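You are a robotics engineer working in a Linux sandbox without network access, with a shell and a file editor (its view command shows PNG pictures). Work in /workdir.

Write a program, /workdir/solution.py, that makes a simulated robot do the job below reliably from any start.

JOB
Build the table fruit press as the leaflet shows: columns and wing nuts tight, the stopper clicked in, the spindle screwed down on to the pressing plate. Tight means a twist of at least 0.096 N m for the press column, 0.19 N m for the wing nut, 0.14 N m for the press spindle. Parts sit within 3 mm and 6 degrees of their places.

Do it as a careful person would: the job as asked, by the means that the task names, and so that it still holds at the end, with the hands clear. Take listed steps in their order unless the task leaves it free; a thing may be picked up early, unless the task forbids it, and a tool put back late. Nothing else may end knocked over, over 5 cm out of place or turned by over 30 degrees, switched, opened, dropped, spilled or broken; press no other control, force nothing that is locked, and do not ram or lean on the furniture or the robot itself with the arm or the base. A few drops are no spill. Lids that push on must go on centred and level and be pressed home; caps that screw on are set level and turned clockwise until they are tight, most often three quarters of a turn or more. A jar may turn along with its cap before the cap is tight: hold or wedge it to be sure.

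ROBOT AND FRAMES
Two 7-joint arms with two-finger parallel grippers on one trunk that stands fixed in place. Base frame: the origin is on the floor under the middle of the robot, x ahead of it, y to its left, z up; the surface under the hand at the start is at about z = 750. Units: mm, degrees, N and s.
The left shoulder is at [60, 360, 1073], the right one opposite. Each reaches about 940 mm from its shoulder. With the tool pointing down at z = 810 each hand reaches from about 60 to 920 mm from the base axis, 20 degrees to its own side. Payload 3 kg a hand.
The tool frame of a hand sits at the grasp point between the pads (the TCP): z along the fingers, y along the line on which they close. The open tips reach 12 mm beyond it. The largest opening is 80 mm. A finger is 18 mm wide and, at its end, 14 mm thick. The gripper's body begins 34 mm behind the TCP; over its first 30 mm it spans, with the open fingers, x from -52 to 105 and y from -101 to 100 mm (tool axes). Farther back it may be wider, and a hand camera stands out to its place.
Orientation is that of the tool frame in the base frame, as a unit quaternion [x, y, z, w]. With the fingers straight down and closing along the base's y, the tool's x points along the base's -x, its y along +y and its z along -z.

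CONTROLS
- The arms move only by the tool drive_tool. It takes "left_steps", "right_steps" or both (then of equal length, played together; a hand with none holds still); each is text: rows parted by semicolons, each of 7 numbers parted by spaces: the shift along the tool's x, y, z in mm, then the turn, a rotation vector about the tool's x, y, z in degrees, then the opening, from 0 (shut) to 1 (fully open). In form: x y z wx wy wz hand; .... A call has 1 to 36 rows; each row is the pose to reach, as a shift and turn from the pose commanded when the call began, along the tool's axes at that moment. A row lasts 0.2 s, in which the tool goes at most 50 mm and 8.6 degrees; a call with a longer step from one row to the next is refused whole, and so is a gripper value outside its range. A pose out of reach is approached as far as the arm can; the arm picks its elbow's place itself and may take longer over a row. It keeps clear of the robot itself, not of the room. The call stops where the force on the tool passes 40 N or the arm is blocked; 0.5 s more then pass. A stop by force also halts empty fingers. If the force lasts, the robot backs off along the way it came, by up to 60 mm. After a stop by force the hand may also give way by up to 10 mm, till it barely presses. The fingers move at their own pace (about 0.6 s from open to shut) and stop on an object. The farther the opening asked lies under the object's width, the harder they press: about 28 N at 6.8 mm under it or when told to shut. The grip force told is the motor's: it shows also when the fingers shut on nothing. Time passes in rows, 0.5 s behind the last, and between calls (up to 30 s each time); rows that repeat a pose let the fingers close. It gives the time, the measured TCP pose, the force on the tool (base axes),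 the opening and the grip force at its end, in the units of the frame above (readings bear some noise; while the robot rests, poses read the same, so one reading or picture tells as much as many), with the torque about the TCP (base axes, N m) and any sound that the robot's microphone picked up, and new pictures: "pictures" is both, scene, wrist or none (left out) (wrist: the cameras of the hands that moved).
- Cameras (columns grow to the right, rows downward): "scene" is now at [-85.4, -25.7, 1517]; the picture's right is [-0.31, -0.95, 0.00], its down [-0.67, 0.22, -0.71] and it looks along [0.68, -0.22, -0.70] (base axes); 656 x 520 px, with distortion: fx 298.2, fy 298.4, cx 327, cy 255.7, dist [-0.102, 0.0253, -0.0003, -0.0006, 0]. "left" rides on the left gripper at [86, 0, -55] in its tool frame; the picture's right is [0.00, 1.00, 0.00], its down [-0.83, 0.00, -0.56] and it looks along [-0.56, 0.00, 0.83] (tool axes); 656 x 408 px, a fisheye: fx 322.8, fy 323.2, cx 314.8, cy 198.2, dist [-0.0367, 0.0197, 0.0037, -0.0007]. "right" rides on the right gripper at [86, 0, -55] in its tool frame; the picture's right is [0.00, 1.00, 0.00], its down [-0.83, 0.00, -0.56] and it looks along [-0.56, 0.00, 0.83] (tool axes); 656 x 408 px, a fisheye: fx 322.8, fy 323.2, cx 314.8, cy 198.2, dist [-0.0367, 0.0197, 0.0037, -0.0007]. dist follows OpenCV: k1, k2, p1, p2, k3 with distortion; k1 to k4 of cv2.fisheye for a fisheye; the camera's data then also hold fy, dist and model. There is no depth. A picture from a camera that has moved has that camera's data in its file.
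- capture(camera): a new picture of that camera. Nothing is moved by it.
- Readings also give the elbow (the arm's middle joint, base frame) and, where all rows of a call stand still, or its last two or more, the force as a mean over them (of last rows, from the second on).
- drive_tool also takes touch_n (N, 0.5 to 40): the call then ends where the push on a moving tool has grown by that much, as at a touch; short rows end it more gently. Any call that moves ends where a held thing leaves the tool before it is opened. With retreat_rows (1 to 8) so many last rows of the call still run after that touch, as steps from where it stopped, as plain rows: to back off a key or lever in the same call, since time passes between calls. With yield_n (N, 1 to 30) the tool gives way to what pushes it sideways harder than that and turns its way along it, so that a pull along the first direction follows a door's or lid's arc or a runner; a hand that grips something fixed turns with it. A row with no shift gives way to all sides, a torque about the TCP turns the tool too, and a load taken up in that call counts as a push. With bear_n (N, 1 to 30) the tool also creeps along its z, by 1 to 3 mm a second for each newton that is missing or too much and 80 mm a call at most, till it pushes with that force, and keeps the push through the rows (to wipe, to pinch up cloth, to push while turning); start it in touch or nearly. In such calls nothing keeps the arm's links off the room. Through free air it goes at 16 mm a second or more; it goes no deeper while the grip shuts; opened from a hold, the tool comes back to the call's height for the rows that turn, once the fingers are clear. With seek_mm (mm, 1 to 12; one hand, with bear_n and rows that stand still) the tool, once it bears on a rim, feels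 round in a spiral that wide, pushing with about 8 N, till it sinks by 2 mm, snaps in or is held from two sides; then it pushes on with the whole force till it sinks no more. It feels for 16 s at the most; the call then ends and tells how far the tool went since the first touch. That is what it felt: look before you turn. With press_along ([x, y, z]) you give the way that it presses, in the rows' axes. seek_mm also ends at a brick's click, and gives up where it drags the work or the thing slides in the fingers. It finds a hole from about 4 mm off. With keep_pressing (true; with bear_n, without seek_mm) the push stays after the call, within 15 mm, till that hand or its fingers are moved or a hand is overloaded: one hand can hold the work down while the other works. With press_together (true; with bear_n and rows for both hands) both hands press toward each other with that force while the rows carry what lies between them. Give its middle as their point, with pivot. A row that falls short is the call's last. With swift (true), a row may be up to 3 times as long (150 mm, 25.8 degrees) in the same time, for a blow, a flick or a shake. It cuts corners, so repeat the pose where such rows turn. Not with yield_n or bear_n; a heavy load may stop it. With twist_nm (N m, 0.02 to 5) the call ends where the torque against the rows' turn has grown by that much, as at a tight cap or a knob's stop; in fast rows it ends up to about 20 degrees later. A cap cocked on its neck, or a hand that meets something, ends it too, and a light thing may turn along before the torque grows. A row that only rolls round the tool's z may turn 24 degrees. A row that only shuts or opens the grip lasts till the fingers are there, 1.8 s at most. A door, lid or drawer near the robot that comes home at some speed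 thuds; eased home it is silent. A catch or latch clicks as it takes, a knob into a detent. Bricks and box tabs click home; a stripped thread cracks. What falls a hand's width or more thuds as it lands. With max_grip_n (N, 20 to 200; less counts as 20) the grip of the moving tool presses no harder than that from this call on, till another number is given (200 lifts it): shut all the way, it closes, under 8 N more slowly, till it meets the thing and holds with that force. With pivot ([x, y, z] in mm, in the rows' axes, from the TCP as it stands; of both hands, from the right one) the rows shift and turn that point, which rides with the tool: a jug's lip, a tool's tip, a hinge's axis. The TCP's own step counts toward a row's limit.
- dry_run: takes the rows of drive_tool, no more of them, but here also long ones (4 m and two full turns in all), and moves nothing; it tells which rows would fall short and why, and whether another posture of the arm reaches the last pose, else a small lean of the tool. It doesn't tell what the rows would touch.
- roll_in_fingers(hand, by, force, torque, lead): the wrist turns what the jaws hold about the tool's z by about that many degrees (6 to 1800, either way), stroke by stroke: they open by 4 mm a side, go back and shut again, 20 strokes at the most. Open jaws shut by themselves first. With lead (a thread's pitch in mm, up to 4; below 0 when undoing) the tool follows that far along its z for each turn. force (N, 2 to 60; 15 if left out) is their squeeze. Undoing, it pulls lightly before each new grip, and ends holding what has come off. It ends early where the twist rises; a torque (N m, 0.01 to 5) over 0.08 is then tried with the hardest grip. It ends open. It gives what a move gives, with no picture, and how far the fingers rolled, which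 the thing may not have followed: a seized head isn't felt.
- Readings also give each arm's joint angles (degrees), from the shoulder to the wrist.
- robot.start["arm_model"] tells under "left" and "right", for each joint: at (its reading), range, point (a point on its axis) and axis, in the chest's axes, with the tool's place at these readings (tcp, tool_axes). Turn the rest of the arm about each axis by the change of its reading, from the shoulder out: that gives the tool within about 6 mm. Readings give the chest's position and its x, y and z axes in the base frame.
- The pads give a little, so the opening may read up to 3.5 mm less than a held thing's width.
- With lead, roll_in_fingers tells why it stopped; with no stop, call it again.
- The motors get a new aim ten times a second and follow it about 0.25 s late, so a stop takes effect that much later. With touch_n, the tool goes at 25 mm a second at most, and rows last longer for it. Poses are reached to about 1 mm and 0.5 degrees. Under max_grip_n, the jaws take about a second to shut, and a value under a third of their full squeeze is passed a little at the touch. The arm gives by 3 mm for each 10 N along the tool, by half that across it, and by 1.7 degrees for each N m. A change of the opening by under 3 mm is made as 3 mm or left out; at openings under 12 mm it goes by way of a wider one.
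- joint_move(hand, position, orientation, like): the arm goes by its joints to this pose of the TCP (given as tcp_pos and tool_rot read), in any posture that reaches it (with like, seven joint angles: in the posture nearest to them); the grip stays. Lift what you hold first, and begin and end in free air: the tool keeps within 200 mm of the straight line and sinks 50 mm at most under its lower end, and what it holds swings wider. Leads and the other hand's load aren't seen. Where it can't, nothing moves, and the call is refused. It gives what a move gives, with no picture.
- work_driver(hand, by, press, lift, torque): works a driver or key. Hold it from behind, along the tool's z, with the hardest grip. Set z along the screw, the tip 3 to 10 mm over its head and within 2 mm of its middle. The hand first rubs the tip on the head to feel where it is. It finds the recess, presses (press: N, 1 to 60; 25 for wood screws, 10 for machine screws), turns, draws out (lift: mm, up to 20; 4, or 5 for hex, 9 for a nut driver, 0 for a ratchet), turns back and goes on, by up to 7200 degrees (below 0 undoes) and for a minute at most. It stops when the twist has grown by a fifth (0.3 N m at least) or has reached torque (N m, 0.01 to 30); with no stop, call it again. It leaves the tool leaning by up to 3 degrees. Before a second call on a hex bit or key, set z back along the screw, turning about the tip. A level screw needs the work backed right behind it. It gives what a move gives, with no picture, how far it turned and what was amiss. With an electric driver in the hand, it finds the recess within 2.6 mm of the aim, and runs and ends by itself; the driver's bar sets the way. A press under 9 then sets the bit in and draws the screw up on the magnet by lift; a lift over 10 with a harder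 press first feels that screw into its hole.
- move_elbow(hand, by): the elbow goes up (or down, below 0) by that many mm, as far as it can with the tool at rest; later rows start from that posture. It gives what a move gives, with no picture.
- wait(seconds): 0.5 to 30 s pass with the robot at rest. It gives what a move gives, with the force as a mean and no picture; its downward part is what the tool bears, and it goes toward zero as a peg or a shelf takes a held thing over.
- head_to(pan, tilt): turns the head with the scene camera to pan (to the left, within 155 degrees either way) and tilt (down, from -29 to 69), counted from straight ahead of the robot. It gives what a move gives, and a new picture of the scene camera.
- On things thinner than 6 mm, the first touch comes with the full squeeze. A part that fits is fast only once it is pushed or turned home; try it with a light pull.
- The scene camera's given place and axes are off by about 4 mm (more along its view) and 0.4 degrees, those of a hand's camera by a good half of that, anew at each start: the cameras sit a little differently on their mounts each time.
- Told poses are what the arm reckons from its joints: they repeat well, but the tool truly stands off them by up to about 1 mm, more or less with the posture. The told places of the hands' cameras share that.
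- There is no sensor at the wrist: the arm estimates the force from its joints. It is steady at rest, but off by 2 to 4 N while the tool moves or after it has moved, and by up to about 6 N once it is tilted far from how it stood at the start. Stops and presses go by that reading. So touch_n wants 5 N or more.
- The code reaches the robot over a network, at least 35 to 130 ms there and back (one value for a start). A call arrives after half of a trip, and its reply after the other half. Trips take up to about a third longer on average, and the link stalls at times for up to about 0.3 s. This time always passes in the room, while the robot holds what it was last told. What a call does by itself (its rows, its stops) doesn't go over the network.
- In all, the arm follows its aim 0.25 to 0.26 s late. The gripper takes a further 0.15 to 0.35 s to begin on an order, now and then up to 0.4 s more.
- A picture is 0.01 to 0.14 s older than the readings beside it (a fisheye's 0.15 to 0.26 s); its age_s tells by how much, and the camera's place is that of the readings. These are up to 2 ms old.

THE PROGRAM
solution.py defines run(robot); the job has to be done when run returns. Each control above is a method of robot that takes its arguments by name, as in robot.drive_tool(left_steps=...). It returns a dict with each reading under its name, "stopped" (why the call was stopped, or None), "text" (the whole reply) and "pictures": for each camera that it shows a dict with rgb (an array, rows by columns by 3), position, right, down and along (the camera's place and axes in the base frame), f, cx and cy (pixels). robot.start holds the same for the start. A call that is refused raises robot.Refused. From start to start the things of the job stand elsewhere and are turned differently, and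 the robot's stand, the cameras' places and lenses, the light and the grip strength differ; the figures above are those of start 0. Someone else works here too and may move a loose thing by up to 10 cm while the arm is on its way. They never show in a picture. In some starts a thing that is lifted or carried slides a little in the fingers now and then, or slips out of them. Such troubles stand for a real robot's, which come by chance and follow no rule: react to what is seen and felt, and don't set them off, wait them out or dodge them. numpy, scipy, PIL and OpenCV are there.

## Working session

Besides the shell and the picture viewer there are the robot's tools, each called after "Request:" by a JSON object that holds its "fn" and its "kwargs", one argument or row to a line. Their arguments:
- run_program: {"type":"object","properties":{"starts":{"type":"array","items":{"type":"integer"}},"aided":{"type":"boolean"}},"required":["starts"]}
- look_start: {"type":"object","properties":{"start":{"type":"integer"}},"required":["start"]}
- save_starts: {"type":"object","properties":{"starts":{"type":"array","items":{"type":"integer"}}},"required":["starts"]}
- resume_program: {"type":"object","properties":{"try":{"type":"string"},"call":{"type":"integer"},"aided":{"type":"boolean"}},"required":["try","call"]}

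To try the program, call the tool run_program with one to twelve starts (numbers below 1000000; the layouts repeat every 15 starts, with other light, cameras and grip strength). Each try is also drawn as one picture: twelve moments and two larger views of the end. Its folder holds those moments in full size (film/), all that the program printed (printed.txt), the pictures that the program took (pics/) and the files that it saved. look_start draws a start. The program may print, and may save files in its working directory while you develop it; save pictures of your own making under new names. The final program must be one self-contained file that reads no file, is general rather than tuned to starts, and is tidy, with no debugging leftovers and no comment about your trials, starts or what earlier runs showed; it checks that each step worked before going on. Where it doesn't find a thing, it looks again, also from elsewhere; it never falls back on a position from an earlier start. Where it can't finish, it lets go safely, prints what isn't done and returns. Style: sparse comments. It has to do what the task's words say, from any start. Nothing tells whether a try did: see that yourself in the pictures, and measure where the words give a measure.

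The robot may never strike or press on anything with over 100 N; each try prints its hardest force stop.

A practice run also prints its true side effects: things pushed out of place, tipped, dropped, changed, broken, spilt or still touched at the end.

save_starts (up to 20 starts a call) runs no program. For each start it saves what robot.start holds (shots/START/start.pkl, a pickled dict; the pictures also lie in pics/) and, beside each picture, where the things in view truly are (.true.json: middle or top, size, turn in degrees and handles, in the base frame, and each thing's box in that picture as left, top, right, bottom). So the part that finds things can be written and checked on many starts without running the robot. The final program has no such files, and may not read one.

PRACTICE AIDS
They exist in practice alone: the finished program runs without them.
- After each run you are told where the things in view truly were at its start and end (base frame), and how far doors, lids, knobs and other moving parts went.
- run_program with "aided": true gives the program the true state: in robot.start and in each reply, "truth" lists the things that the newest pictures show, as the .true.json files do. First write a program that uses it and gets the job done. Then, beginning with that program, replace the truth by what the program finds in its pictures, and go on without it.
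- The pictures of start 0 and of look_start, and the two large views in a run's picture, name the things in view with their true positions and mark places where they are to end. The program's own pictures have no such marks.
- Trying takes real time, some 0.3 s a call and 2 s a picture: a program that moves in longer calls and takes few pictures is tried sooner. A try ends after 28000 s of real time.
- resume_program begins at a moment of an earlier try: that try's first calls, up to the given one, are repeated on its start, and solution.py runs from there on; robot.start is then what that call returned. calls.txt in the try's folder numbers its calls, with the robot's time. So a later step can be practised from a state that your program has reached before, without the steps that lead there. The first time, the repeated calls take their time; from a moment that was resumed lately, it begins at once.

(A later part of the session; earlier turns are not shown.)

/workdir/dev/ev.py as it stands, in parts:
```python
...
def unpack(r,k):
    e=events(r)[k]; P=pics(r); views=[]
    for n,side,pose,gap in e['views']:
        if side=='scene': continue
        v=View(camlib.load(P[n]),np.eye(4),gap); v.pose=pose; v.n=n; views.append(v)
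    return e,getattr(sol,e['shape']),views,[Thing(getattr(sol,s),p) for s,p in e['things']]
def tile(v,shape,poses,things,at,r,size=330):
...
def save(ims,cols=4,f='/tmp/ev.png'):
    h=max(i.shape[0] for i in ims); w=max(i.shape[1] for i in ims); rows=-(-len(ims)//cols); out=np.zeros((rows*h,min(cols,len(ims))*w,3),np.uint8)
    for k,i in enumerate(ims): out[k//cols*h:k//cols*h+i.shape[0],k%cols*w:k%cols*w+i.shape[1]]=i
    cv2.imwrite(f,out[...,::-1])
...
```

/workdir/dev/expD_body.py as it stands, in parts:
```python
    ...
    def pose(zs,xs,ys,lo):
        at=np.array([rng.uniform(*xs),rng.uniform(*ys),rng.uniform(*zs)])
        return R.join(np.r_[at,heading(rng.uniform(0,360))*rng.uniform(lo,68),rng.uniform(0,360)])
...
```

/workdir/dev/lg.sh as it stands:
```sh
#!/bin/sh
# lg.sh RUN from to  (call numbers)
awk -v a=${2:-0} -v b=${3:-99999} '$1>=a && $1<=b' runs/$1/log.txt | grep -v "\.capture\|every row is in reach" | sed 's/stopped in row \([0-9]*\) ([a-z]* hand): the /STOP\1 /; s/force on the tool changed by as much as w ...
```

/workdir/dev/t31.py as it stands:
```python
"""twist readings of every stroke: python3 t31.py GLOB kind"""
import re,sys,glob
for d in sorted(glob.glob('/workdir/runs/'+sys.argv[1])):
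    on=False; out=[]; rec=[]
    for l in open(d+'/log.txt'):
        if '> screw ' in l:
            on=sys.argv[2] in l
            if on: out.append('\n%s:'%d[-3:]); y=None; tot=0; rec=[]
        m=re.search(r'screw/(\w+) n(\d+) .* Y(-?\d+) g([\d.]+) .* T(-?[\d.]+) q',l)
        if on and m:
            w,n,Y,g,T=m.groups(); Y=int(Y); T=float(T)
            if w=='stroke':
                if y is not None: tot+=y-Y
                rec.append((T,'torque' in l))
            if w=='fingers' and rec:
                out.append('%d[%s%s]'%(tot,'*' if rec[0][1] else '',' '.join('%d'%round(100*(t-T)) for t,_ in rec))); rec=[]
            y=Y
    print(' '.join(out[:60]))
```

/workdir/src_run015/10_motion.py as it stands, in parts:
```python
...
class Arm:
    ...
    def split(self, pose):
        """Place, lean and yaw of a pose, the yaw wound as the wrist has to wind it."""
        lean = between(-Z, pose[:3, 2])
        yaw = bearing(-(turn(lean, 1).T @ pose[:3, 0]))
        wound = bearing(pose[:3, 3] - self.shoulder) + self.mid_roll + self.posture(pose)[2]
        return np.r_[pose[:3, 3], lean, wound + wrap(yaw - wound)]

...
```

```bash
cd /workdir/dev; python3 t31.py '015_*' nut | grep -v '^$' | cut -c1-260; python3 t31.py '015_*' spindle | grep -v '^$' | cut -c1-260
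```

```text
165: 0[0] 181[-4] 361[2] 541[-3] 721[-4] 902[5] 1083[-7] 1263[5] 1444[-5] 1624[-3] 1804[-17 -5] 1984[-5 -1] 2116[*-9 49] 
165: 87[3] 268[-2] 449[6] 629[9] 810[2] 990[-8] 1171[3] 1352[-2] 1533[-7] 1714[4] 1895[9 -4] 2076[-7 7] 2242[*-2 26] 2248[*18 84]
t18: 0[-4] 181[-5] 362[9] 543[-3] 724[6] 905[-11] 1086[-17] 1267[10] 1448[-11] 1629[-16] 1810[-3 -2] 1991[16 2] 2117[*-18 31] 2127[*-10 59] 
t18: 0[-9] 180[0] 361[-1] 542[-3] 723[-9] 904[1] 1085[-10] 1266[-12] 1446[2] 1627[0] 1807[-2 -2] 1987[1 -1] 2093[*25 32] 2102[*18 48]
t21: 91[-6] 272[-5] 452[-5] 632[6] 812[-4] 993[-14] 1173[1] 1353[6] 1534[11] 1715[-1] 1895[-3 3] 2075[15 8] 2221[*31 43] 
t21: 0[-6] 181[26] 361[-1] 541[3] 721[0] 902[4] 1083[12] 1263[6] 1444[8] 1625[-5] 1805[12 18] 1986[1 -10] 2135[*6 19] 2146[*31 29] 2153[*17 38]
t35: 0[-2] 181[0] 362[-1] 543[-1] 724[6] 904[3] 1085[5] 1265[0] 1446[-1] 1627[1] 1808[-4 4] 1989[15 8] 2096[*-5 49] 
t35: 188[-3] 369[1] 550[1] 731[3] 912[1] 1093[2] 1274[4] 1455[5] 1636[3] 1817[3] 1998[-3 2] 2178[33 11] 2215[*-5 39]
t37: 0[-3] 181[-5] 361[-3] 541[0] 721[0] 902[-2] 1082[-2] 1264[1] 1444[-1] 1624[1] 1804[-1 7] 1984[7 3] 2099[*16 64] 
t37: 190[0] 371[-1] 552[-1] 733[0] 914[-3] 1095[-2] 1276[1] 1457[0] 1637[-2] 1818[-1] 1999[-5 -1] 2180[-10 1] 2210[*3 58]
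t40: 0[7] 181[0] 361[-3] 541[-4] 721[5] 901[-1] 1082[3] 1262[5] 1442[-2] 1622[-2] 1802[1 7] 1982[14 4] 2118[*18 58] 
t40: 0[1] 181[1] 362[-3] 543[-1] 724[-2] 905[0] 1086[-2] 1267[1] 1448[-3] 1629[-2] 1809[-2 -2] 1990[-5 1] 2121[*8 48]
t41: 0[2] 180[1] 361[5] 542[5] 722[-1] 903[0] 1084[-5] 1265[1] 1445[-3] 1625[-7] 1806[-18 5] 1987[3 0] 2134[*-11 60] 
t41: 0[3] 180[-8] 361[4] 541[3] 722[3] 904[15] 1084[-3] 1264[-2] 1444[13] 1624[2] 1804[-4 -3] 1984[27 24] 2028[*-11 31] 2041[*15 64]
t42: 0[6] 180[2] 360[3] 540[-2] 720[1] 900[-3] 1080[-4] 1260[2] 1440[-4] 1620[-2] 1800[-9 2] 1980[-9 1] 2092[*7 34] 2099[*14 55] 
t42: 0[3] 181[1] 362[0] 542[-2] 723[0] 904[1] 1085[-3] 1266[4] 1447[-2] 1627[1] 1808[-2 -1] 1988[1 0] 2167[13 14] 2217[*-3 33] 2225[*3 21] 2228[*6 25] 2233[*12 75]
165: 90[6] 270[3] 451[2] 631[1] 811[8] 992[-2 -1] 1173[23 0] 1352[-10 8] 1469[*70 68]
t18: 86[1] 266[7] 446[15] 627[5] 808[3] 988[-12 -1] 
t18: 7[1 3] 187[-26 1] 286[*-27 7] 303[*-20 41]
t21: 0[-9] 181[-2] 361[-3] 541[0] 721[2] 901[4 4] 1081[0 19] 1261[2 6] 1374[*53 75]
t35: 0[-3] 180[-4] 360[0] 540[-6] 721[1] 901[12 -2] 1081[-12 2] 1261[0 -6] 1378[*48 46]
t40: 0[-4]
t41: 0[4] 181[4] 362[1] 543[3] 724[-17] 905[-5 5] 1086[-6 1] 1267[-10 5] 1378[*5 38]
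```

```bash
cd /workdir; W=185 sh dev/lg.sh 015_start34 0 9999 | awk '/> mount stopper/{c++} c==1' | grep -v "travel/go\|park/go" | head -62
```

```text
 52 46.2 > mount stopper
 52 46.2 > find stopper
 58 81.3 EV12 find STOPPER 0.31 [495.7 -128.8 768.9] t86.0 y60 | est-true [0.2 0.5 0.2] tilt 85
 58 81.3 > plan stopper
 59 81.3 LEG left c10.3 [522.6 -144.6 776.1] L4 Y-210 -> spot[507.8 258.3 764.1] L4 Y-90 grip[0.5 5 31.6] w17.5 short2
 59 81.3 > pick stopper
 62 106.6 EV13 fit:pick STOPPER 0.00 [495.8 -128.9 768.9] t86.0 y60 d[0.1 -0.2 0 ] r[0 0 0.4] | est-true [0.4 0.5 0.2] tilt 85
 62 106.6 still True
 63 107.6 .l pick/lower_round n1 [521 -144.4 800.5] L4 Y-210 g29.7 F [1 2 -1] T0.14 q [30, -37, -140] 
 64 109.5 .l lower_round/feel n6 [523.1 -143.6 775.6] L4 Y-210 g29.7 F [1 1 2] T0.15 q [29, -38, -140] 
 65 110.7 .l lower_round/feel n3 [523.5 -143.8 774.9] L4 Y-210 g29.7 F [1 2 2] T0.08 q [29, -38, -140] STOP3 touch
 66 111.5 .l pick/lower_round n1 [523.5 -143.7 775.8] L4 Y-210 g29.7 F [1 1 0] T0.11 q [29, -38, -140] 
 67 112.9 .l pick/fingers n2 [523.5 -143.6 775.8] L4 Y-210 g16.4 F [1 1 -0] T0.11 q [29, -38, -140] 
 68 114.0 .l transfer/pick n2 [523 -143.9 799 ] L4 Y-210 g16.4 F [1 1 -1] T0.08 q [30, -37, -140] 
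 68 114.0 > put
 71 118.5 EV14 see_load STOPPER 0.09 [507.8 226.9 766.7] t86.0 y-180 d[0 0 0] r[0 0 0] | est-true [-0.2 0 0 ] tilt 85
 71 118.5 > enter
 72 119.6 .l put/enter n1 [508 258.3 769.2] L4 Y-90 g16.4 F [1 0 0] T0.05 q [9, -26, -55] 
 73 120.9 .l enter/feel n5 [508 258.7 763.9] L4 Y-90 g16.4 F [1 2 1] T0.08 q [8, -27, -54] STOP3 touch
 73 120.9 < enter True left 0.1
 74 122.2 .l let_go/fingers n2 [508.1 258.6 763.8] L4 Y-90 g29.4 F [1 2 1] T0.08 q [8, -27, -54] 
 75 123.6 .l let_go/back_off n4 [508.4 256.3 798.8] L4 Y-90 g29.4 F [2 1 -2] T0.04 q [12, -23, -58] 
 75 123.6 > find stopper
 81 127.9 EV15 find STOPPER 0.47 [507.7 226.5 756.9] t86.0 y-180 | est-true [-0.1 -0.4 0.2] tilt 85
 81 127.9 > plan stopper
 82 127.9 LEG left c5.1 [508 264.3 765.7] L41 Y90 -> seat[553.4 -206.8 818.6] L45 Y-21 grip[0.6 6.1 38.4] w17.5 short4
 82 127.9 > pick stopper
 85 131.3 EV16 fit:pick STOPPER 0.00 [507.8 227 756.9] t86.0 y180 d[0.1 0.5 0 ] r[0 0 -0.1] | est-true [0 0.1 0.2] tilt 85
 85 131.3 still True
 86 132.3 .l pick/lower_round n1 [508.3 280.6 783.7] L41 Y90 g29.1 F [2 3 -1] T0.18 q [11, 65, 29] 
 87 134.2 .l lower_round/feel n6 [507.7 264.7 765.5] L41 Y90 g29.1 F [1 3 -2] T0.12 q [12, 68, 27] 
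 88 135.3 .l lower_round/feel n3 [507.8 265 764.9] L41 Y90 g29.1 F [2 4 -1] T0.23 q [12, 68, 27] STOP3 touch
 89 136.1 .l pick/lower_round n1 [507.9 264.7 765.8] L41 Y90 g29.1 F [2 2 -2] T0.32 q [12, 68, 27] 
 90 137.6 .l pick/fingers n2 [507.8 264.7 765.8] L41 Y90 g16.4 F [2 2 -2] T0.31 q [12, 68, 27] 
 91 138.6 .l transfer/pick n2 [507.5 265 789.1] L41 Y90 g16.4 F [0 2 -3] T0.23 q [12, 66, 30] 
 91 138.6 > put
 94 143.5 EV17 see_load STOPPER 0.09 [558.9 -209.1 811.3] t0.2 y75 d[0 0 0] r[0 0 0] | est-true [0 0 0.5] tilt 1
 94 143.5 EV18 fit:see_load BASE 0.00 [631.7 -209.9 761.7] t0.0 y-1 d[1.6 -1 0 ] r[0 0 -0.7] 
 95 144.6 .l transfer/put n1 [554.7 -207.1 849.8] L45 Y-22 g16.4 F [1 2 -3] T0.08 q [-39, 32, 19] 
 96 145.9 .l transfer/put n3 [554.9 -207.3 834.6] L45 Y-22 g16.4 F [1 2 -2] T-0.03 q [-38, 32, 19] 
 97 145.9 EV19 see_load STOPPER 0.09 [560.6 -209.6 796.3] t0.2 y74 d[0 0 0] r[0 0 0] | est-true [-0.4 0.4 -0.5] tilt 1
 97 145.9 EV20 fit:see_load BASE 0.00 [633.3 -209.9 761.7] t0.0 y-1 d[1.6 0 0 ] r[0 0 -0.8] 
 97 145.9 > enter
 98 147.0 .l enter/align n1 [556.4 -205.8 827.9] L45 Y-22 g16.4 F [0 2 -2] T0.14 q [-37, 32, 18] 
 99 148.4 .l enter/feel n4 [556.5 -206.6 824.2] L46 Y-22 g16.4 F [-3 6 18] T-0.11 q [-36, 32, 19] 
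 100 149.3 .l enter/align n1 [556.3 -206.5 824.1] L46 Y-23 g16.4 F [2 2 13] T-0.01 q [-36, 32, 18] 
 101 150.1 .l enter/align n1 [555.1 -206 824.3] L45 Y-23 g16.4 F [4 0 13] T-0.01 q [-36, 32, 18] 
 102 151.5 .l enter/feel n4 [553.8 -205.2 817.2] L46 Y-23 g16.7 F [-2 5 27] T0.13 q [-35, 32, 18] 
 102 151.5 < enter True left -1.1
 103 153.5 .l let_go/fingers n2 [553.7 -205.3 817.1] L46 Y-23 g29.6 F [1 2 -2] T0.00 q [-35, 32, 19] 
 104 154.9 .l let_go/back_off n4 [531.2 -194.2 825.7] L44 Y-23 g29.6 F [0 1 -3] T0.25 q [-36, 32, 18] 
 104 154.9 > confirm stopper
 105 154.9 EV21 inspect STOPPER 0.11 [562.4 -208.2 780.2] t0.0 y74 d[0 0 0] r[0 0 -0] | est-true [7.4 -0.2 -3.6] tilt 25
 111 160.4 EV22 inspect STOPPER 0.11 [562.4 -208.2 780.2] t0.0 y74 d[0 0 0] r[0 0 -0] | est-true [7.4 -0.2 -3.6] tilt 25
 111 160.4 < confirm False 
 111 160.4 PRINT stopper: it does not sit right
 112 161.9 .l free_hand/fingers n2 [562.2 -179.1 913 ] L0 Y-90 g79.8 F [2 1 -0] T0.20 q [-27, 22, -53] 
 113 163.3 .l free_hand/back_off n4 [562.4 -179.6 948.1] L0 Y-90 g79.8 F [1 2 -1] T0.05 q [-27, 20, -53] 
 113 163.3 > find stopper
 119 167.7 EV23 find STOPPER 0.19 [604 -198.5 822.6] t115.7 y-124 | est-true [35 19.7 11.3] tilt 25
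 128 192.3 EV24 find STOPPER 0.20 [561.6 -210.9 788.1] t24.0 y-90 | est-true [-0.3 0.8 2.7] tilt 25
 168 256.8 EV25 find STOPPER 0.10 [655.4 -105.6 804.3] t86.0 y-88 | est-true [81.3 102 2.7] tilt 25
```

```bash
cd /workdir; W=185 sh dev/lg.sh 015_start43 0 9999 | awk '/> mount stopper/{c++} c==1' | grep -v "travel/go\|park/go" | head -62
```

```text
 52 41.7 > mount stopper
 52 41.7 > find stopper
 58 76.5 EV12 find STOPPER 0.38 [523.9 83.4 756.7] t86.0 y-25 | est-true [-0.4 0.1 0.1] tilt 85
 58 76.5 > plan stopper
 59 76.5 LEG left c5.1 [506 49.7 765 ] L50 Y-108 -> seat[606.7 -2.9 818.7] L37 Y-72 grip[1.2 5.7 38.7] w17.5 short4
 59 76.5 > pick stopper
 62 80.2 EV13 fit:pick STOPPER 0.00 [523.7 83 756.7] t86.0 y-25 d[-0.1 -0.5 0 ] r[0 0 0.3] | est-true [-0.5 -0.3 0.1] tilt 85
 62 80.2 still True
 63 81.4 .l pick/lower_round n1 [495.4 34.6 780.5] L50 Y-107 g29.9 F [1 -3 0] T0.25 q [1, -60, -11] 
 64 83.2 .l lower_round/feel n6 [505.9 48.7 765.1] L50 Y-108 g29.9 F [-1 -3 -1] T0.16 q [0, -62, -10] 
 65 84.5 .l pick/fingers n2 [505.9 48.7 765 ] L50 Y-108 g16.8 F [-1 -4 -0] T0.17 q [0, -62, -10] 
 66 85.4 .l transfer/pick n2 [506 49.5 789 ] L50 Y-108 g16.8 F [-1 -3 0] T0.04 q [0, -61, -12] 
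 66 85.4 > put
 69 89.1 EV14 see_load STOPPER 0.09 [608.4 -9 811.3] t0.1 y30 d[0 0 0] r[0 0 0] | est-true [-0.5 -1 0.5] tilt 2
 69 89.1 EV15 fit:see_load BASE 0.00 [679.4 -8.8 761.5] t0.0 y0 d[-0.1 -0.8 0 ] r[0 0 -0] 
 70 90.1 .l transfer/put n1 [606.7 -3.5 850.5] L38 Y-72 g16.8 F [2 0 -3] T-0.23 q [45, 14, -68] 
 71 91.2 .l transfer/put n3 [606.7 -3.3 834.8] L38 Y-71 g16.8 F [1 1 -1] T-0.21 q [44, 14, -68] 
 72 91.2 EV16 see_load STOPPER 0.09 [608.4 -8.7 795.7] t0.2 y31 d[0 0 0] r[0 0 0] | est-true [0.4 -0.7 0.9] tilt 2
 72 91.2 EV17 fit:see_load BASE 0.00 [679.8 -9.1 761.5] t0.0 y0 d[0.4 -0.3 0 ] r[0 0 -0.3] 
 72 91.2 > enter
 73 92.3 .l enter/align n1 [607.7 -3.8 827.9] L38 Y-72 g16.8 F [2 0 -1] T-0.14 q [43, 13, -68] 
 74 93.8 .l enter/feel n4 [607.7 -4.2 825.9] L38 Y-72 g16.6 F [2 2 0] T-0.29 q [44, 13, -69] STOP4 touch
 75 94.6 .l enter/align n1 [606.8 -2.8 827.8] L38 Y-72 g16.6 F [2 1 -1] T-0.29 q [44, 13, -69] 
 76 96.1 .l enter/feel n4 [607.5 -3.1 825.6] L38 Y-72 g16.6 F [2 0 -1] T-0.35 q [44, 12, -68] STOP4 touch
 77 96.8 .l enter/align n1 [607.8 -4.7 827.8] L38 Y-72 g16.6 F [3 1 -3] T-0.41 q [44, 13, -68] 
 78 98.4 .l enter/feel n4 [608.1 -5.3 824.9] L38 Y-72 g16.6 F [1 2 -0] T-0.31 q [43, 12, -68] STOP4 touch
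 79 99.1 .l enter/align n1 [607.9 -2.8 826.9] L38 Y-72 g16.6 F [3 0 -2] T-0.38 q [43, 12, -68] 
 80 100.6 .l enter/feel n4 [608.8 -4 824.7] L38 Y-72 g16.6 F [1 0 -1] T-0.25 q [43, 12, -67] STOP4 touch
 81 101.4 .l enter/align n1 [606.7 -3.6 826.6] L38 Y-72 g16.6 F [2 1 -2] T-0.25 q [43, 12, -67] 
 82 102.1 .l enter/align n1 [606.3 -4.2 826.7] L38 Y-72 g16.6 F [4 2 -3] T-0.18 q [43, 12, -67] 
 83 103.8 .l enter/feel n4 [606.5 -5.7 824.3] L38 Y-72 g16.6 F [4 0 -1] T-0.03 q [44, 12, -67] STOP4 touch
 84 104.5 .l enter/align n1 [607.6 -1.1 825.9] L38 Y-72 g16.6 F [2 0 -3] T-0.08 q [44, 12, -68] 
 85 106.2 .l enter/feel n4 [608 -2.3 823.2] L38 Y-72 g16.6 F [1 2 -0] T-0.01 q [44, 11, -68] STOP4 touch
 86 106.9 .l enter/align n1 [607.6 -2.2 825.3] L38 Y-72 g16.6 F [6 2 -2] T-0.14 q [44, 11, -67] 
 87 107.7 .l enter/align n1 [607.3 -2.1 825.5] L38 Y-72 g16.8 F [11 0 -2] T-0.16 q [44, 11, -68] 
 88 109.2 .l enter/feel n3 [606.5 -2.3 823.4] L38 Y-72 g16.8 F [1 2 2] T-0.04 q [44, 11, -68] STOP3 touch
 89 110.0 .l enter/align n1 [606.6 -5.5 825.5] L38 Y-72 g16.8 F [3 1 -1] T-0.16 q [44, 11, -67] 
 90 111.1 .l enter/feel n3 [607.3 -7.6 822.7] L38 Y-72 g16.6 F [0 -2 18] T-0.09 q [44, 10, -67] 
 91 111.8 .l enter/align n1 [608.1 -7 822.8] L38 Y-72 g16.6 F [1 -6 12] T-0.23 q [44, 11, -67] 
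 92 112.6 .l enter/align n1 [608 -4.3 823.1] L38 Y-72 g16.8 F [-1 -7 14] T-0.27 q [44, 10, -67] 
 93 113.7 .l enter/feel n3 [608.2 -5.9 817.7] L38 Y-72 g17.0 F [-2 -9 29] T0.07 q [44, 10, -67] 
 93 113.7 < enter True left -1.4
 94 115.6 .l let_go/fingers n2 [608.7 -6.2 817.4] L38 Y-72 g29.6 F [1 1 -1] T-0.03 q [43, 10, -67] 
 95 117.0 .l let_go/back_off n4 [602.1 20.9 831 ] L37 Y-72 g29.6 F [0 1 -2] T-0.30 q [45, 10, -67] 
 95 117.0 > confirm stopper
 96 117.0 EV18 inspect STOPPER 0.15 [608.7 -9.1 781 ] t0.8 y30 d[-0.2 0 1 ] r[0.6 -0.5 0.1] | est-true [-2.5 9.7 6.2] tilt 83
 96 117.0 < confirm True 
 96 117.0 > click_in stopper
 99 121.8 .l click_in/feel n7 [608.4 -9.8 824.4] L0 Y-135 g0.0 F [2 -1 -0] T0.16 q [25, -24, -86] 
 100 123.1 .l click_in/bear n4 [609.8 -11.1 815.4] L1 Y-135 g0.0 F [-3 -1 15] T-0.02 q [25, -25, -85] 
 101 124.5 .l click_in/bear n4 [610.3 -10.8 815.3] L1 Y-135 g0.0 F [-4 1 22] T-0.12 q [25, -25, -86] 
 102 125.8 .l click_in/bear n4 [610.3 -10.8 815.2] L1 Y-135 g0.0 F [-6 3 29] T-0.14 q [25, -25, -86] 
 103 127.6 .l advance/click_in n6 [612.1 -11.3 815.5] L2 Y-135 g4.6 F [1 0 1] T-0.13 q [25, -25, -86] STOP6 force on the tool passed its limit at 41 N (the readings are from after the 
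 104 128.9 .l click_in/back_off n4 [610.7 -10.2 849.3] L2 Y-135 g0.0 F [0 -1 -0] T-0.05 q [26, -23, -87] 
 105 130.9 .l click_in/fingers n2 [610.7 -10.3 849.4] L2 Y-135 g60.2 F [0 -1 -0] T-0.06 q [26, -23, -87] 
 105 130.9 PRINT The stopper was pressed as hard as the arm can, but no click was heard.
 105 130.9 > confirm stopper
 106 130.9 EV19 inspect STOPPER 0.08 [608.8 -9.1 781 ] t0.0 y30 d[0.2 0 0 ] r[-0.6 0.5 0 ] | est-true [-2.2 8.9 6.2] tilt 82
 112 135.7 EV20 inspect STOPPER 0.04 [608.8 -9.1 781 ] t0.0 y30 d[0.2 0 0 ] r[-0.6 0.5 0 ] | est-true [-2.2 8.9 6.2] tilt 82
 112 135.7 < confirm False 
 112 135.7 PRINT stopper: it does not sit right
 113 137.0 .l free_hand/fingers n2 [587.5 -29.8 913.3] L0 Y45 g80.0 F [0 0 -0] T-0.01 q [0, 0, 81] 
```

```bash
cd /workdir; for d in runs/014_* runs/015_*; do r=$(basename $d); W=200 sh dev/lg.sh $r 0 9999 | awk '/> mount /{on=($0~/stopper/)} on' | awk '/LEG/{seat=($0~/seat/); if(seat) print}; seat&&(/enter\/feel|fit:see_load|< enter|click_in\/|inspect/)' | head -12 | sed 's/ q \[[^]]*\]//; s/^ *[0-9]* [0-9.]* //; s/fit:see_load BASE 0.00//; s/\.[lr] enter\/feel//; s/\.[lr] click_in\///' | cut -c1-125 | tr '\n' '|' | sed "s/^/$r /; s/LEG \([a-z]*\) c[0-9.]* \[[^]]*\] L[0-9]* Y[-0-9]* ->/\1/; s/EV[0-9]* //g; s/ t0.0 y-*[0-9]* / /g; s/ r\[[^]]*\]//g; s/ L[0-9]* Y[-0-9]* g/ g/g"; echo; done | grep -v '^$' | cut -c1-700
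```

```text
014_start16 right seat[552.8 -56.2 817.8] grip[3 5.9 37.8] w17.5 short4| [629.8 -59.2 761.5] d[0.1 -0.2 0 ] | [629.5 -59.2 761.5] d[-0.3 0 0 ] | n4 [553.2 -56.7 822.6] g16.3 F [0 -1 4] T-0.03 STOP4 touch| n4 [553.6 -57.2 816.7] g16.3 F [2 -4 20] T0.10 snap |< enter True left -0.6|inspect STOPPER 0.30 [558.6 -59.4 779.6] t0.7 y90 d[0.1 -0.1 -0.4] | est-true [-0.6 0.8 -0.2] tilt 0|
014_start17 right seat[554.7 -108.3 818.5] grip[-0.3 6.4 38.1] w17.5 short4| [631.9 -109.5 761.9] d[0 0.2 0 ] | [631.2 -109.7 761.9] d[-0.7 -0.2 0 ] | n4 [553 -107.8 818.3] g16.4 F [-2 -2 18] T0.09 snap |< enter True left 0.4|inspect STOPPER 0.00 [560.2 -109.4 780.2] t0.4 y75 d[0 0 -0.2] | est-true [1.1 0.6 0.4] tilt 0|inspect STOPPER 0.17 [560.5 -109.5 780.2] t0.4 y75 d[0.4 0 -0.3] | est-true [1.7 0.5 0.4] tilt 0|
014_start19 left seat[552.2 -210.7 813.4] grip[0 6.6 33.3] w17.5 short4| [629.5 -209.8 761.7] d[-0.3 1 0 ] | [629.5 -209.4 761.7] d[0 0.4 0 ] | n4 [552.6 -210 813.3] g16.5 F [-4 1 10] T0.15 |< enter True left -0.8|inspect STOPPER 0.32 [558.7 -209.8 779.6] t0.5 y90 d[0.2 -0.1 -0.6] | est-true [-0.5 0.1 -1.2] tilt 0|feel n7 [558.3 -209.8 830.8] g0.0 F [-1 0 1] T0.15 STOP7 touch|bear n4 [559.3 -210.4 830.6] g0.0 F [-3 2 13] T-0.01 |bear n4 [558.8 -210.1 829.8] g0.0 F [-7 9 23] T0.11 snap |back_off n4 [558.5 -209.5 850.8] g0.0 F [0 1 -1] T-0.07 |fingers n2 [558.5 -209.6 850.8] g60.5 F [0 1 -1] T-0.07 |inspect STOPPER 0.26 [558.5 -209.7 779.2] t0.5 y90 d[0 0 -0.4] | est-true [-0.3 0.3 -0.6] tilt 
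014_start20 right seat[654.8 -153.4 818.1] grip[0 6.6 37.8] w17.5 short4| [730 -157.8 761.8] d[-0.4 0.1 0 ] | n4 [655.4 -154.3 821.5] g16.6 F [0 -2 1] T-0.02 STOP4 touch| n3 [654.8 -155 816.3] g16.6 F [3 -3 14] T-0.13 snap |< enter True left -1.6|inspect STOPPER 0.32 [659 -157.8 780 ] t0.5 y45 d[0 0.2 -0.3] | est-true [-0.2 2 0.2] tilt 0|LEG right c0.1 [644.6 -544.3 775.5] L0 Y33 -> seat[729.7 -52.8 933.2] grip[0 0 13.7] w16.1 short0|LEG right c0.1 [716.9 -462.1 837.8] L0 Y-30 -> seat[730 -157.8 972.8] grip[0 0 75] w19.5 short0|
014_start22 right seat[566.6 -60.2 813.8] grip[0 8.1 34 ] w17.5 short6| [630 -59.7 761.2] d[0.4 0.4 0 ] | [629.9 -59.8 761.2] d[-0.1 -0.1 0 ] | n4 [566 -59.8 815.8] g16.5 F [0 0 2] T-0.05 STOP4 touch| n2 [566.1 -59.8 815.6] g16.5 F [-4 -3 16] T-0.03 |< enter True left 1.9|inspect STOPPER 0.20 [559 -59.9 780.7] t0.4 y-90 d[0.1 0 1 ] | est-true [0.1 0.1 -0.1] tilt 0|feel n7 [559.7 -59.5 831.6] g0.0 F [0 0 1] T-0.03 STOP7 touch|bear n4 [559.8 -59.1 831.5] g0.0 F [-2 -2 13] T-0.03 |bear n4 [560.7 -59.1 831.4] g0.0 F [-5 -2 22] T0.03 |bear n4 [560 -59.5 830.3] g0.0 F [-8 -6 29] T-0.09 snap |back_off n4 [558.9 -59.6 851.1] g0.0 F [-1 0 -2] T-0.01 |
014_start26 right seat[567.7 -109.4 813.9] grip[0 8.1 34 ] w17.5 short6| [631.3 -109.6 761.4] d[0.6 -0.1 0 ] | [631 -109.4 761.4] d[-0.2 0.2 0 ] | n4 [565.9 -109.7 819.1] g16.4 F [3 0 -2] T0.25 STOP4 touch| n3 [567.4 -109.3 820.1] g16.4 F [3 1 -1] T0.25 STOP3 touch| n4 [565.3 -109.7 818.4] g16.4 F [3 1 -1] T0.35 STOP4 touch| n3 [565.7 -110.2 817.6] g16.4 F [2 2 -1] T0.41 STOP3 touch| n2 [566 -110.1 814.2] g16.4 F [0 -1 9] T0.32 |< enter True left 0.1|inspect STOPPER 0.31 [559.9 -109.4 779.9] t0.6 y-90 d[-0.1 0 0 ] | est-true [0.7 0.6 -0.9] tilt 0|feel n6 [559.7 -109.5 831.4] g0.0 F [-1 0 -1] T0.08 STOP6 touch|bear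 n4 [559.8 -109.4 830.4] g0.0 F [-6 -3 13] T0.12 snap |
014_start27 right seat[566.2 -59.1 814.1] grip[1.7 7.9 34 ] w17.5 short6|LEG right c4.5 [498.7 -557.6 767 ] L41 Y33 -> seat[566.2 -59.5 814.1] grip[0 8.1 34 ] w17.5 short6| [629.4 -59.5 761.5] d[0.2 0 0 ] | [629.7 -59.5 761.5] d[0.4 0 0 ] | n4 [564.7 -59.6 813.4] g16.6 F [0 -2 1] T0.05 STOP4 touch|< enter True left -0.0|inspect STOPPER 0.11 [558.6 -59.6 779.8] t0.4 y-90 d[-0.1 -0.1 -0.2] | est-true [-0.4 0.3 0 ] tilt 0|inspect STOPPER 0.22 [558.5 -59.5 779.4] t0.3 y-90 d[-0.2 0 -0.6] | est-true [-0.6 0.5 -0.4] tilt 0|LEG right c0.1 [613.2 -363.1 837.5] L0 Y45 -> seat[629.7 -59.5 972.5] grip[0 0 75] w19.5 short0|
014_start28 left seat[608.3 -4.4 819 ] grip[0 5.8 38.7] w17.5 short4| [681.5 -11.3 761.8] d[0.7 -1.3 0 ] | [682.3 -11.7 761.8] d[0.8 -0.4 0 ] | n4 [610.4 -5.4 825.5] g16.6 F [0 -2 1] T-0.02 STOP4 touch| n4 [608.1 -5 817.6] g16.6 F [-2 -1 3] T0.03 STOP4 touch|< enter True left -1.2|inspect STOPPER 0.17 [611.3 -10.9 777 ] t4.9 y14 d[-0.1 0 -3.3] | est-true [1.5 -2.3 -2.9] tilt 0|inspect STOPPER 0.21 [610.8 -10.8 779.6] t2.3 y14 d[-0.5 0.1 -0.7] | est-true [1.1 -0.5 -0.2] tilt 0|LEG right c0.4 [556.3 -286.7 775.5] L0 Y59 -> seat[681.2 -116.7 933.2] grip[0 0 13.7] w16.1 short0|LEG right c0.7 [664.2 -313.3 837.8] L0 Y30 -> seat[682.4 -11.7 972.8] grip[0 0 75] w19.5 short0|
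014_start29 right seat[618.5 -159.7 814.1] grip[0 8.1 34 ] w17.5 short6|LEG right c4.4 [550.7 -622.1 767.1] L41 Y31 -> seat[618.5 -159.7 814.1] grip[0 8.1 34 ] w17.5 short6| [681.6 -158.8 761.5] d[0.2 0.5 0 ] | [681.7 -158.7 761.5] d[0.1 0.1 0 ] | n4 [617.7 -159.3 817.1] g16.3 F [-1 1 -1] T0.04 STOP4 touch| n3 [619.4 -159 817.8] g16.3 F [0 1 -1] T-0.06 STOP3 touch| n3 [616.6 -159.5 811.1] g16.3 F [-4 -3 7] T0.05 snap | n2 [616.7 -159.6 811 ] g16.3 F [-11 0 10] T0.01 |< enter True left -2.5|inspect STOPPER 0.31 [610.6 -159 779.4] t0.7 y-90 d[0 -0.1 -0.6] | est-true [0.5 0.8 -0.4] tilt 0|
015_start165 right seat[566.7 -211 813.4] grip[0 8.1 34 ] w17.5 short6| [629.9 -210.6 760.8] d[0.3 0.2 0 ] | [630 -211.1 760.8] d[0.2 -0.5 0 ] | n4 [566.2 -210.4 818.7] g16.5 F [-3 -1 1] T0.01 STOP4 touch| n4 [568.5 -211 820.6] g16.5 F [-3 0 -0] T0.24 STOP4 touch| n4 [565.4 -210 813.6] g16.5 F [-3 0 3] T0.15 STOP4 touch|< enter True left 0.2|inspect STOPPER 0.19 [559 -211.1 776.2] t5.2 y-90 d[-0.1 -0.1 -3.2] | est-true [-1.8 -1.2 -3.7] tilt 0|inspect STOPPER 0.29 [558.7 -211 778.4] t0.7 y-90 d[-0.3 0 -0.9] | est-true [-0.5 -1 -1.4] tilt 0|
015_start18 right seat[567.1 -160.4 814.2] grip[-3.7 7.2 34 ] w17.5 short6| [630.4 -160.1 761.7] d[0.3 -0.2 0 ] | n4 [565.9 -160.4 813.9] g16.3 F [-2 -2 -1] T0.14 STOP4 touch|< enter True left 0.0|inspect STOPPER 0.26 [559.5 -160 773.3] t3.8 y-120 d[0.1 0 -6.9] | est-true [-0.8 -0.3 -6.6] tilt 0|inspect STOPPER 0.26 [559.3 -160.1 779.6] t0.2 y-120 d[-0.1 0 -0.6] | est-true [0.2 -0.1 -0.2] tilt 0|
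015_start21 right seat[566.5 -110.7 815.9] grip[0 6.6 35.8] w17.5 short4| [631.2 -111.1 761.6] d[0.3 -0.4 0 ] | [631.3 -110.9 761.6] d[0.1 0.2 0 ] | n4 [566 -110.5 822 ] g16.5 F [0 -2 -1] T-0.13 STOP4 touch| n4 [567.2 -110.1 822.5] g16.5 F [0 -2 -2] T-0.27 STOP4 touch| n4 [564.8 -110.1 816.1] g16.5 F [-4 -4 16] T-0.16 snap |< enter True left 0.3|inspect STOPPER 0.33 [560.3 -110.6 779.6] t1.1 y-90 d[0 -0.1 -0.5] | est-true [1 -0.9 -0.2] tilt 0|
015_start24 right seat[565 -158.8 815.6] grip[0 6.6 35.8] w17.5 short4| [629.5 -158.7 761.3] d[0.2 -0.1 0 ] | [629.7 -159 761.3] d[0.2 -0.3 0 ] | n4 [565.2 -159.3 815.5] g16.6 F [-6 2 19] T0.33 |< enter True left -0.0|inspect STOPPER 0.27 [558.6 -159.2 780.4] t0.3 y-90 d[-0.1 0.2 0.5] | est-true [-0.5 0.7 -0.4] tilt 0|feel n7 [558.6 -159.2 831.5] g0.0 F [0 0 2] T-0.06 STOP7 touch|bear n4 [559.1 -159.1 831.3] g0.0 F [-2 0 13] T-0.07 |bear n4 [558.9 -159.1 830.3] g0.0 F [-6 -1 22] T-0.10 snap |back_off n4 [558.5 -159.4 857.1] g0.0 F [0 1 0] T0.11 |fingers n2 [559 -159.3 857.6] g59.8 F [-1 0 0] T0.06 |inspect STOPPER 0.38 [558.6 -159.3 779.6] t0.7 y-89 d[0 0 -0.7] | est-true [-0.4 1 -0.2] tilt 
015_start31 right seat[553 -56.4 817.8] grip[0 6.6 37.8] w17.5 short4| [630.9 -59.4 761.6] d[1.2 0.6 0 ] | [631.2 -59.2 761.6] d[0.3 0.2 0 ] | n4 [555.1 -55.4 824 ] g16.5 F [-1 0 0] T0.12 STOP4 touch| n4 [553.7 -55.7 823.9] g16.5 F [0 1 -0] T0.00 STOP4 touch| n4 [555.3 -58 817.8] g16.5 F [1 0 -15] T-0.05 STOP4 touch|< enter True left -0.1|inspect STOPPER 0.31 [560 -59.1 781.1] t1.3 y60 d[-0.2 -0.3 1 ] | est-true [0.6 0.7 1.3] tilt 0|
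015_start34 left seat[553.4 -206.8 818.6] grip[0.6 6.1 38.4] w17.5 short4| [631.7 -209.9 761.7] d[1.6 -1 0 ] | [633.3 -209.9 761.7] d[1.6 0 0 ] | n4 [556.5 -206.6 824.2] g16.4 F [-3 6 18] T-0.11 | n4 [553.8 -205.2 817.2] g16.7 F [-2 5 27] T0.13 |< enter True left -1.1|inspect STOPPER 0.11 [562.4 -208.2 780.2] d[0 0 0] | est-true [7.4 -0.2 -3.6] tilt 25|inspect STOPPER 0.11 [562.4 -208.2 780.2] d[0 0 0] | est-true [7.4 -0.2 -3.6] tilt 25|
015_start35 right seat[653.5 -154.1 817.8] grip[0 6.6 37.8] w17.5 short4| [729.9 -158.9 761.6] d[0.7 -0.5 0 ] | [729.5 -158.6 761.6] d[-0.3 0.4 0 ] | n4 [655.2 -155.8 818.6] g16.6 F [1 -4 16] T0.18 snap |< enter True left 0.8|inspect STOPPER 0.28 [658.4 -158.7 779.6] t1.0 y45 d[-0.2 0.1 -0.4] | est-true [-0.8 1.6 -0.2] tilt 0|
015_start37 right seat[566.6 -59.4 813.6] grip[0 8.1 34 ] w17.5 short6| [629.9 -58.8 761.1] d[0.5 0.5 0 ] | n4 [566.3 -59.3 817.5] g16.6 F [0 0 1] T-0.11 STOP4 touch| n3 [568.3 -58.6 819.1] g16.6 F [0 0 1] T-0.12 STOP3 touch| n4 [566.1 -59.7 812.5] g16.6 F [-4 -5 16] T-0.05 snap |< enter True left -0.8|inspect STOPPER 0.17 [558.9 -58.9 779.6] t0.6 y-90 d[0 -0.1 0 ] | est-true [-0.1 0.9 -0.2] tilt 0|
015_start40 left seat[552.2 -70 818.2] grip[-2.4 11.1 38.5] w17.5 short9| [629.9 -60.5 761.2] d[0.6 -0.2 0 ] | [629.9 -60.7 761.2] d[0 -0.2 0 ] | n4 [553 -72.1 824.2] g16.0 F [1 -1 0] T0.22 STOP4 touch| n4 [551.5 -72.2 823.8] g16.0 F [1 0 -1] T0.12 STOP4 touch| n4 [552.8 -69.9 816.6] g16.0 F [-4 3 10] T0.25 snap |< enter True left -1.8|inspect STOPPER 0.24 [558.9 -60.6 780.4] t0.7 y135 d[0 0.1 0.7] | est-true [-0.2 -0.8 0.6] tilt 0|
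015_start41 right seat[566.5 -108.7 814.1] grip[1.3 8 34 ] w17.5 short6| [630 -109.5 761.6] d[0.5 0.1 0 ] | n4 [565.7 -109.2 813.8] g16.5 F [-5 -2 17] T0.15 |< enter True left 0.2|inspect STOPPER 0.25 [558.8 -109.6 780.2] t0.9 y-75 d[-0.2 -0.1 0.2] | est-true [-0.5 0.3 -0.6] tilt 0|feel n7 [559.4 -109.1 831.6] g0.0 F [-2 0 -2] T0.12 STOP7 touch|bear n4 [560.5 -108.8 831.3] g0.0 F [-6 -1 15] T0.19 |bear n4 [560 -109 830.1] g0.0 F [-10 -1 22] T0.16 snap |back_off n4 [559.7 -109.6 854.4] g0.0 F [-1 2 -4] T0.13 |fingers n2 [559.7 -109.6 854.3] g60.5 F [-1 2 -4] T0.13 |inspect STOPPER 0.38 [558.8 -109.5 779.4] t0.2 y-75 d[0.1 0.1 -0.8] | est-true [-0.2 0.5 -0.4] tilt 0|
015_start42 right seat[566.4 -60 816.1] grip[2.6 5.8 36.1] w17.5 short4| [631.4 -60.4 761.5] d[0.3 0.2 0 ] | [631.3 -60.2 761.5] d[-0.1 0.1 0 ] | n4 [566.4 -59 821 ] g16.5 F [1 0 -0] T-0.14 STOP4 touch| n4 [567.2 -59.4 819.6] g16.5 F [-2 1 0] T0.08 STOP4 touch| n3 [566.1 -59.7 815.2] g16.5 F [-2 1 15] T0.14 |< enter True left -0.2|inspect STOPPER 0.41 [560.2 -60.4 784.3] t0.7 y-60 d[-0.1 -0.2 4.3] | est-true [1.1 -0.6 3.5] tilt 0|feel n7 [560.9 -59.1 832 ] g0.0 F [1 0 -1] T0.08 STOP7 touch|bear n4 [561.2 -59.2 831.8] g0.0 F [-1 -1 14] T0.09 |bear n4 [561.9 -58.7 831.8] g0.0 F [-4 -2 22] T0.06 |bear n4 [561.4 -59.2 830.7] g0.0 F [-9 -6 30] T0.08 snap |
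015_start43 left seat[606.7 -2.9 818.7] grip[1.2 5.7 38.7] w17.5 short4| [679.4 -8.8 761.5] d[-0.1 -0.8 0 ] | [679.8 -9.1 761.5] d[0.4 -0.3 0 ] | n4 [607.7 -4.2 825.9] g16.6 F [2 2 0] T-0.29 STOP4 touch| n4 [607.5 -3.1 825.6] g16.6 F [2 0 -1] T-0.35 STOP4 touch| n4 [608.1 -5.3 824.9] g16.6 F [1 2 -0] T-0.31 STOP4 touch| n4 [608.8 -4 824.7] g16.6 F [1 0 -1] T-0.25 STOP4 touch| n4 [606.5 -5.7 824.3] g16.6 F [4 0 -1] T-0.03 STOP4 touch| n4 [608 -2.3 823.2] g16.6 F [1 2 -0] T-0.01 STOP4 touch| n3 [606.5 -2.3 823.4] g16.8 F [1 2 2] T-0.04 STOP3 touch| n3 [607.3 -7.6 822.7] g16.6 F [0 -2 18] T-0.09 | n3 [608.2 -5.9 817.7] g17.0 F [-2 -9 29] T0.07 |
```

```bash
cd /workdir/dev; cat > t32.py <<'E'
"""see_load pairs: held part and host in one tile: python3 t32.py RUN:EV[:r] (EV = the fit:see_load event)"""
from ev import *
ims=[]
for a in sys.argv[1:]:
    run,k,*r=a.split(':'); run=run if '_' in run else '015_start'+run; k=int(k); r=float(r[0]) if r else 45
    e,shape,views,things=unpack(run,k); v=views[0]; held=things[-1]; at=held.pose[:3,3]-8*Z
    im=tile(v,shape,[(e['p0'],(255,255,0)),(e['p1'],(0,255,255))],things,at,r,440); raw=tile(v,shape,[],things,at,r,440); im2=tile(v,held.shape,[(held.pose,(0,255,0))],[],at,r,440)
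    m=(im2!=raw).any(2); im[m]=im2[m]; cv2.putText(im,a,(3,14),0,.45,(0,255,0),1); ims.append(im)
save(ims,3)
E
python3 t32.py 34:18:90 34:20:90 34:20:35 43:15:90 43:17:90 43:17:35
```

```text
(no output)
```

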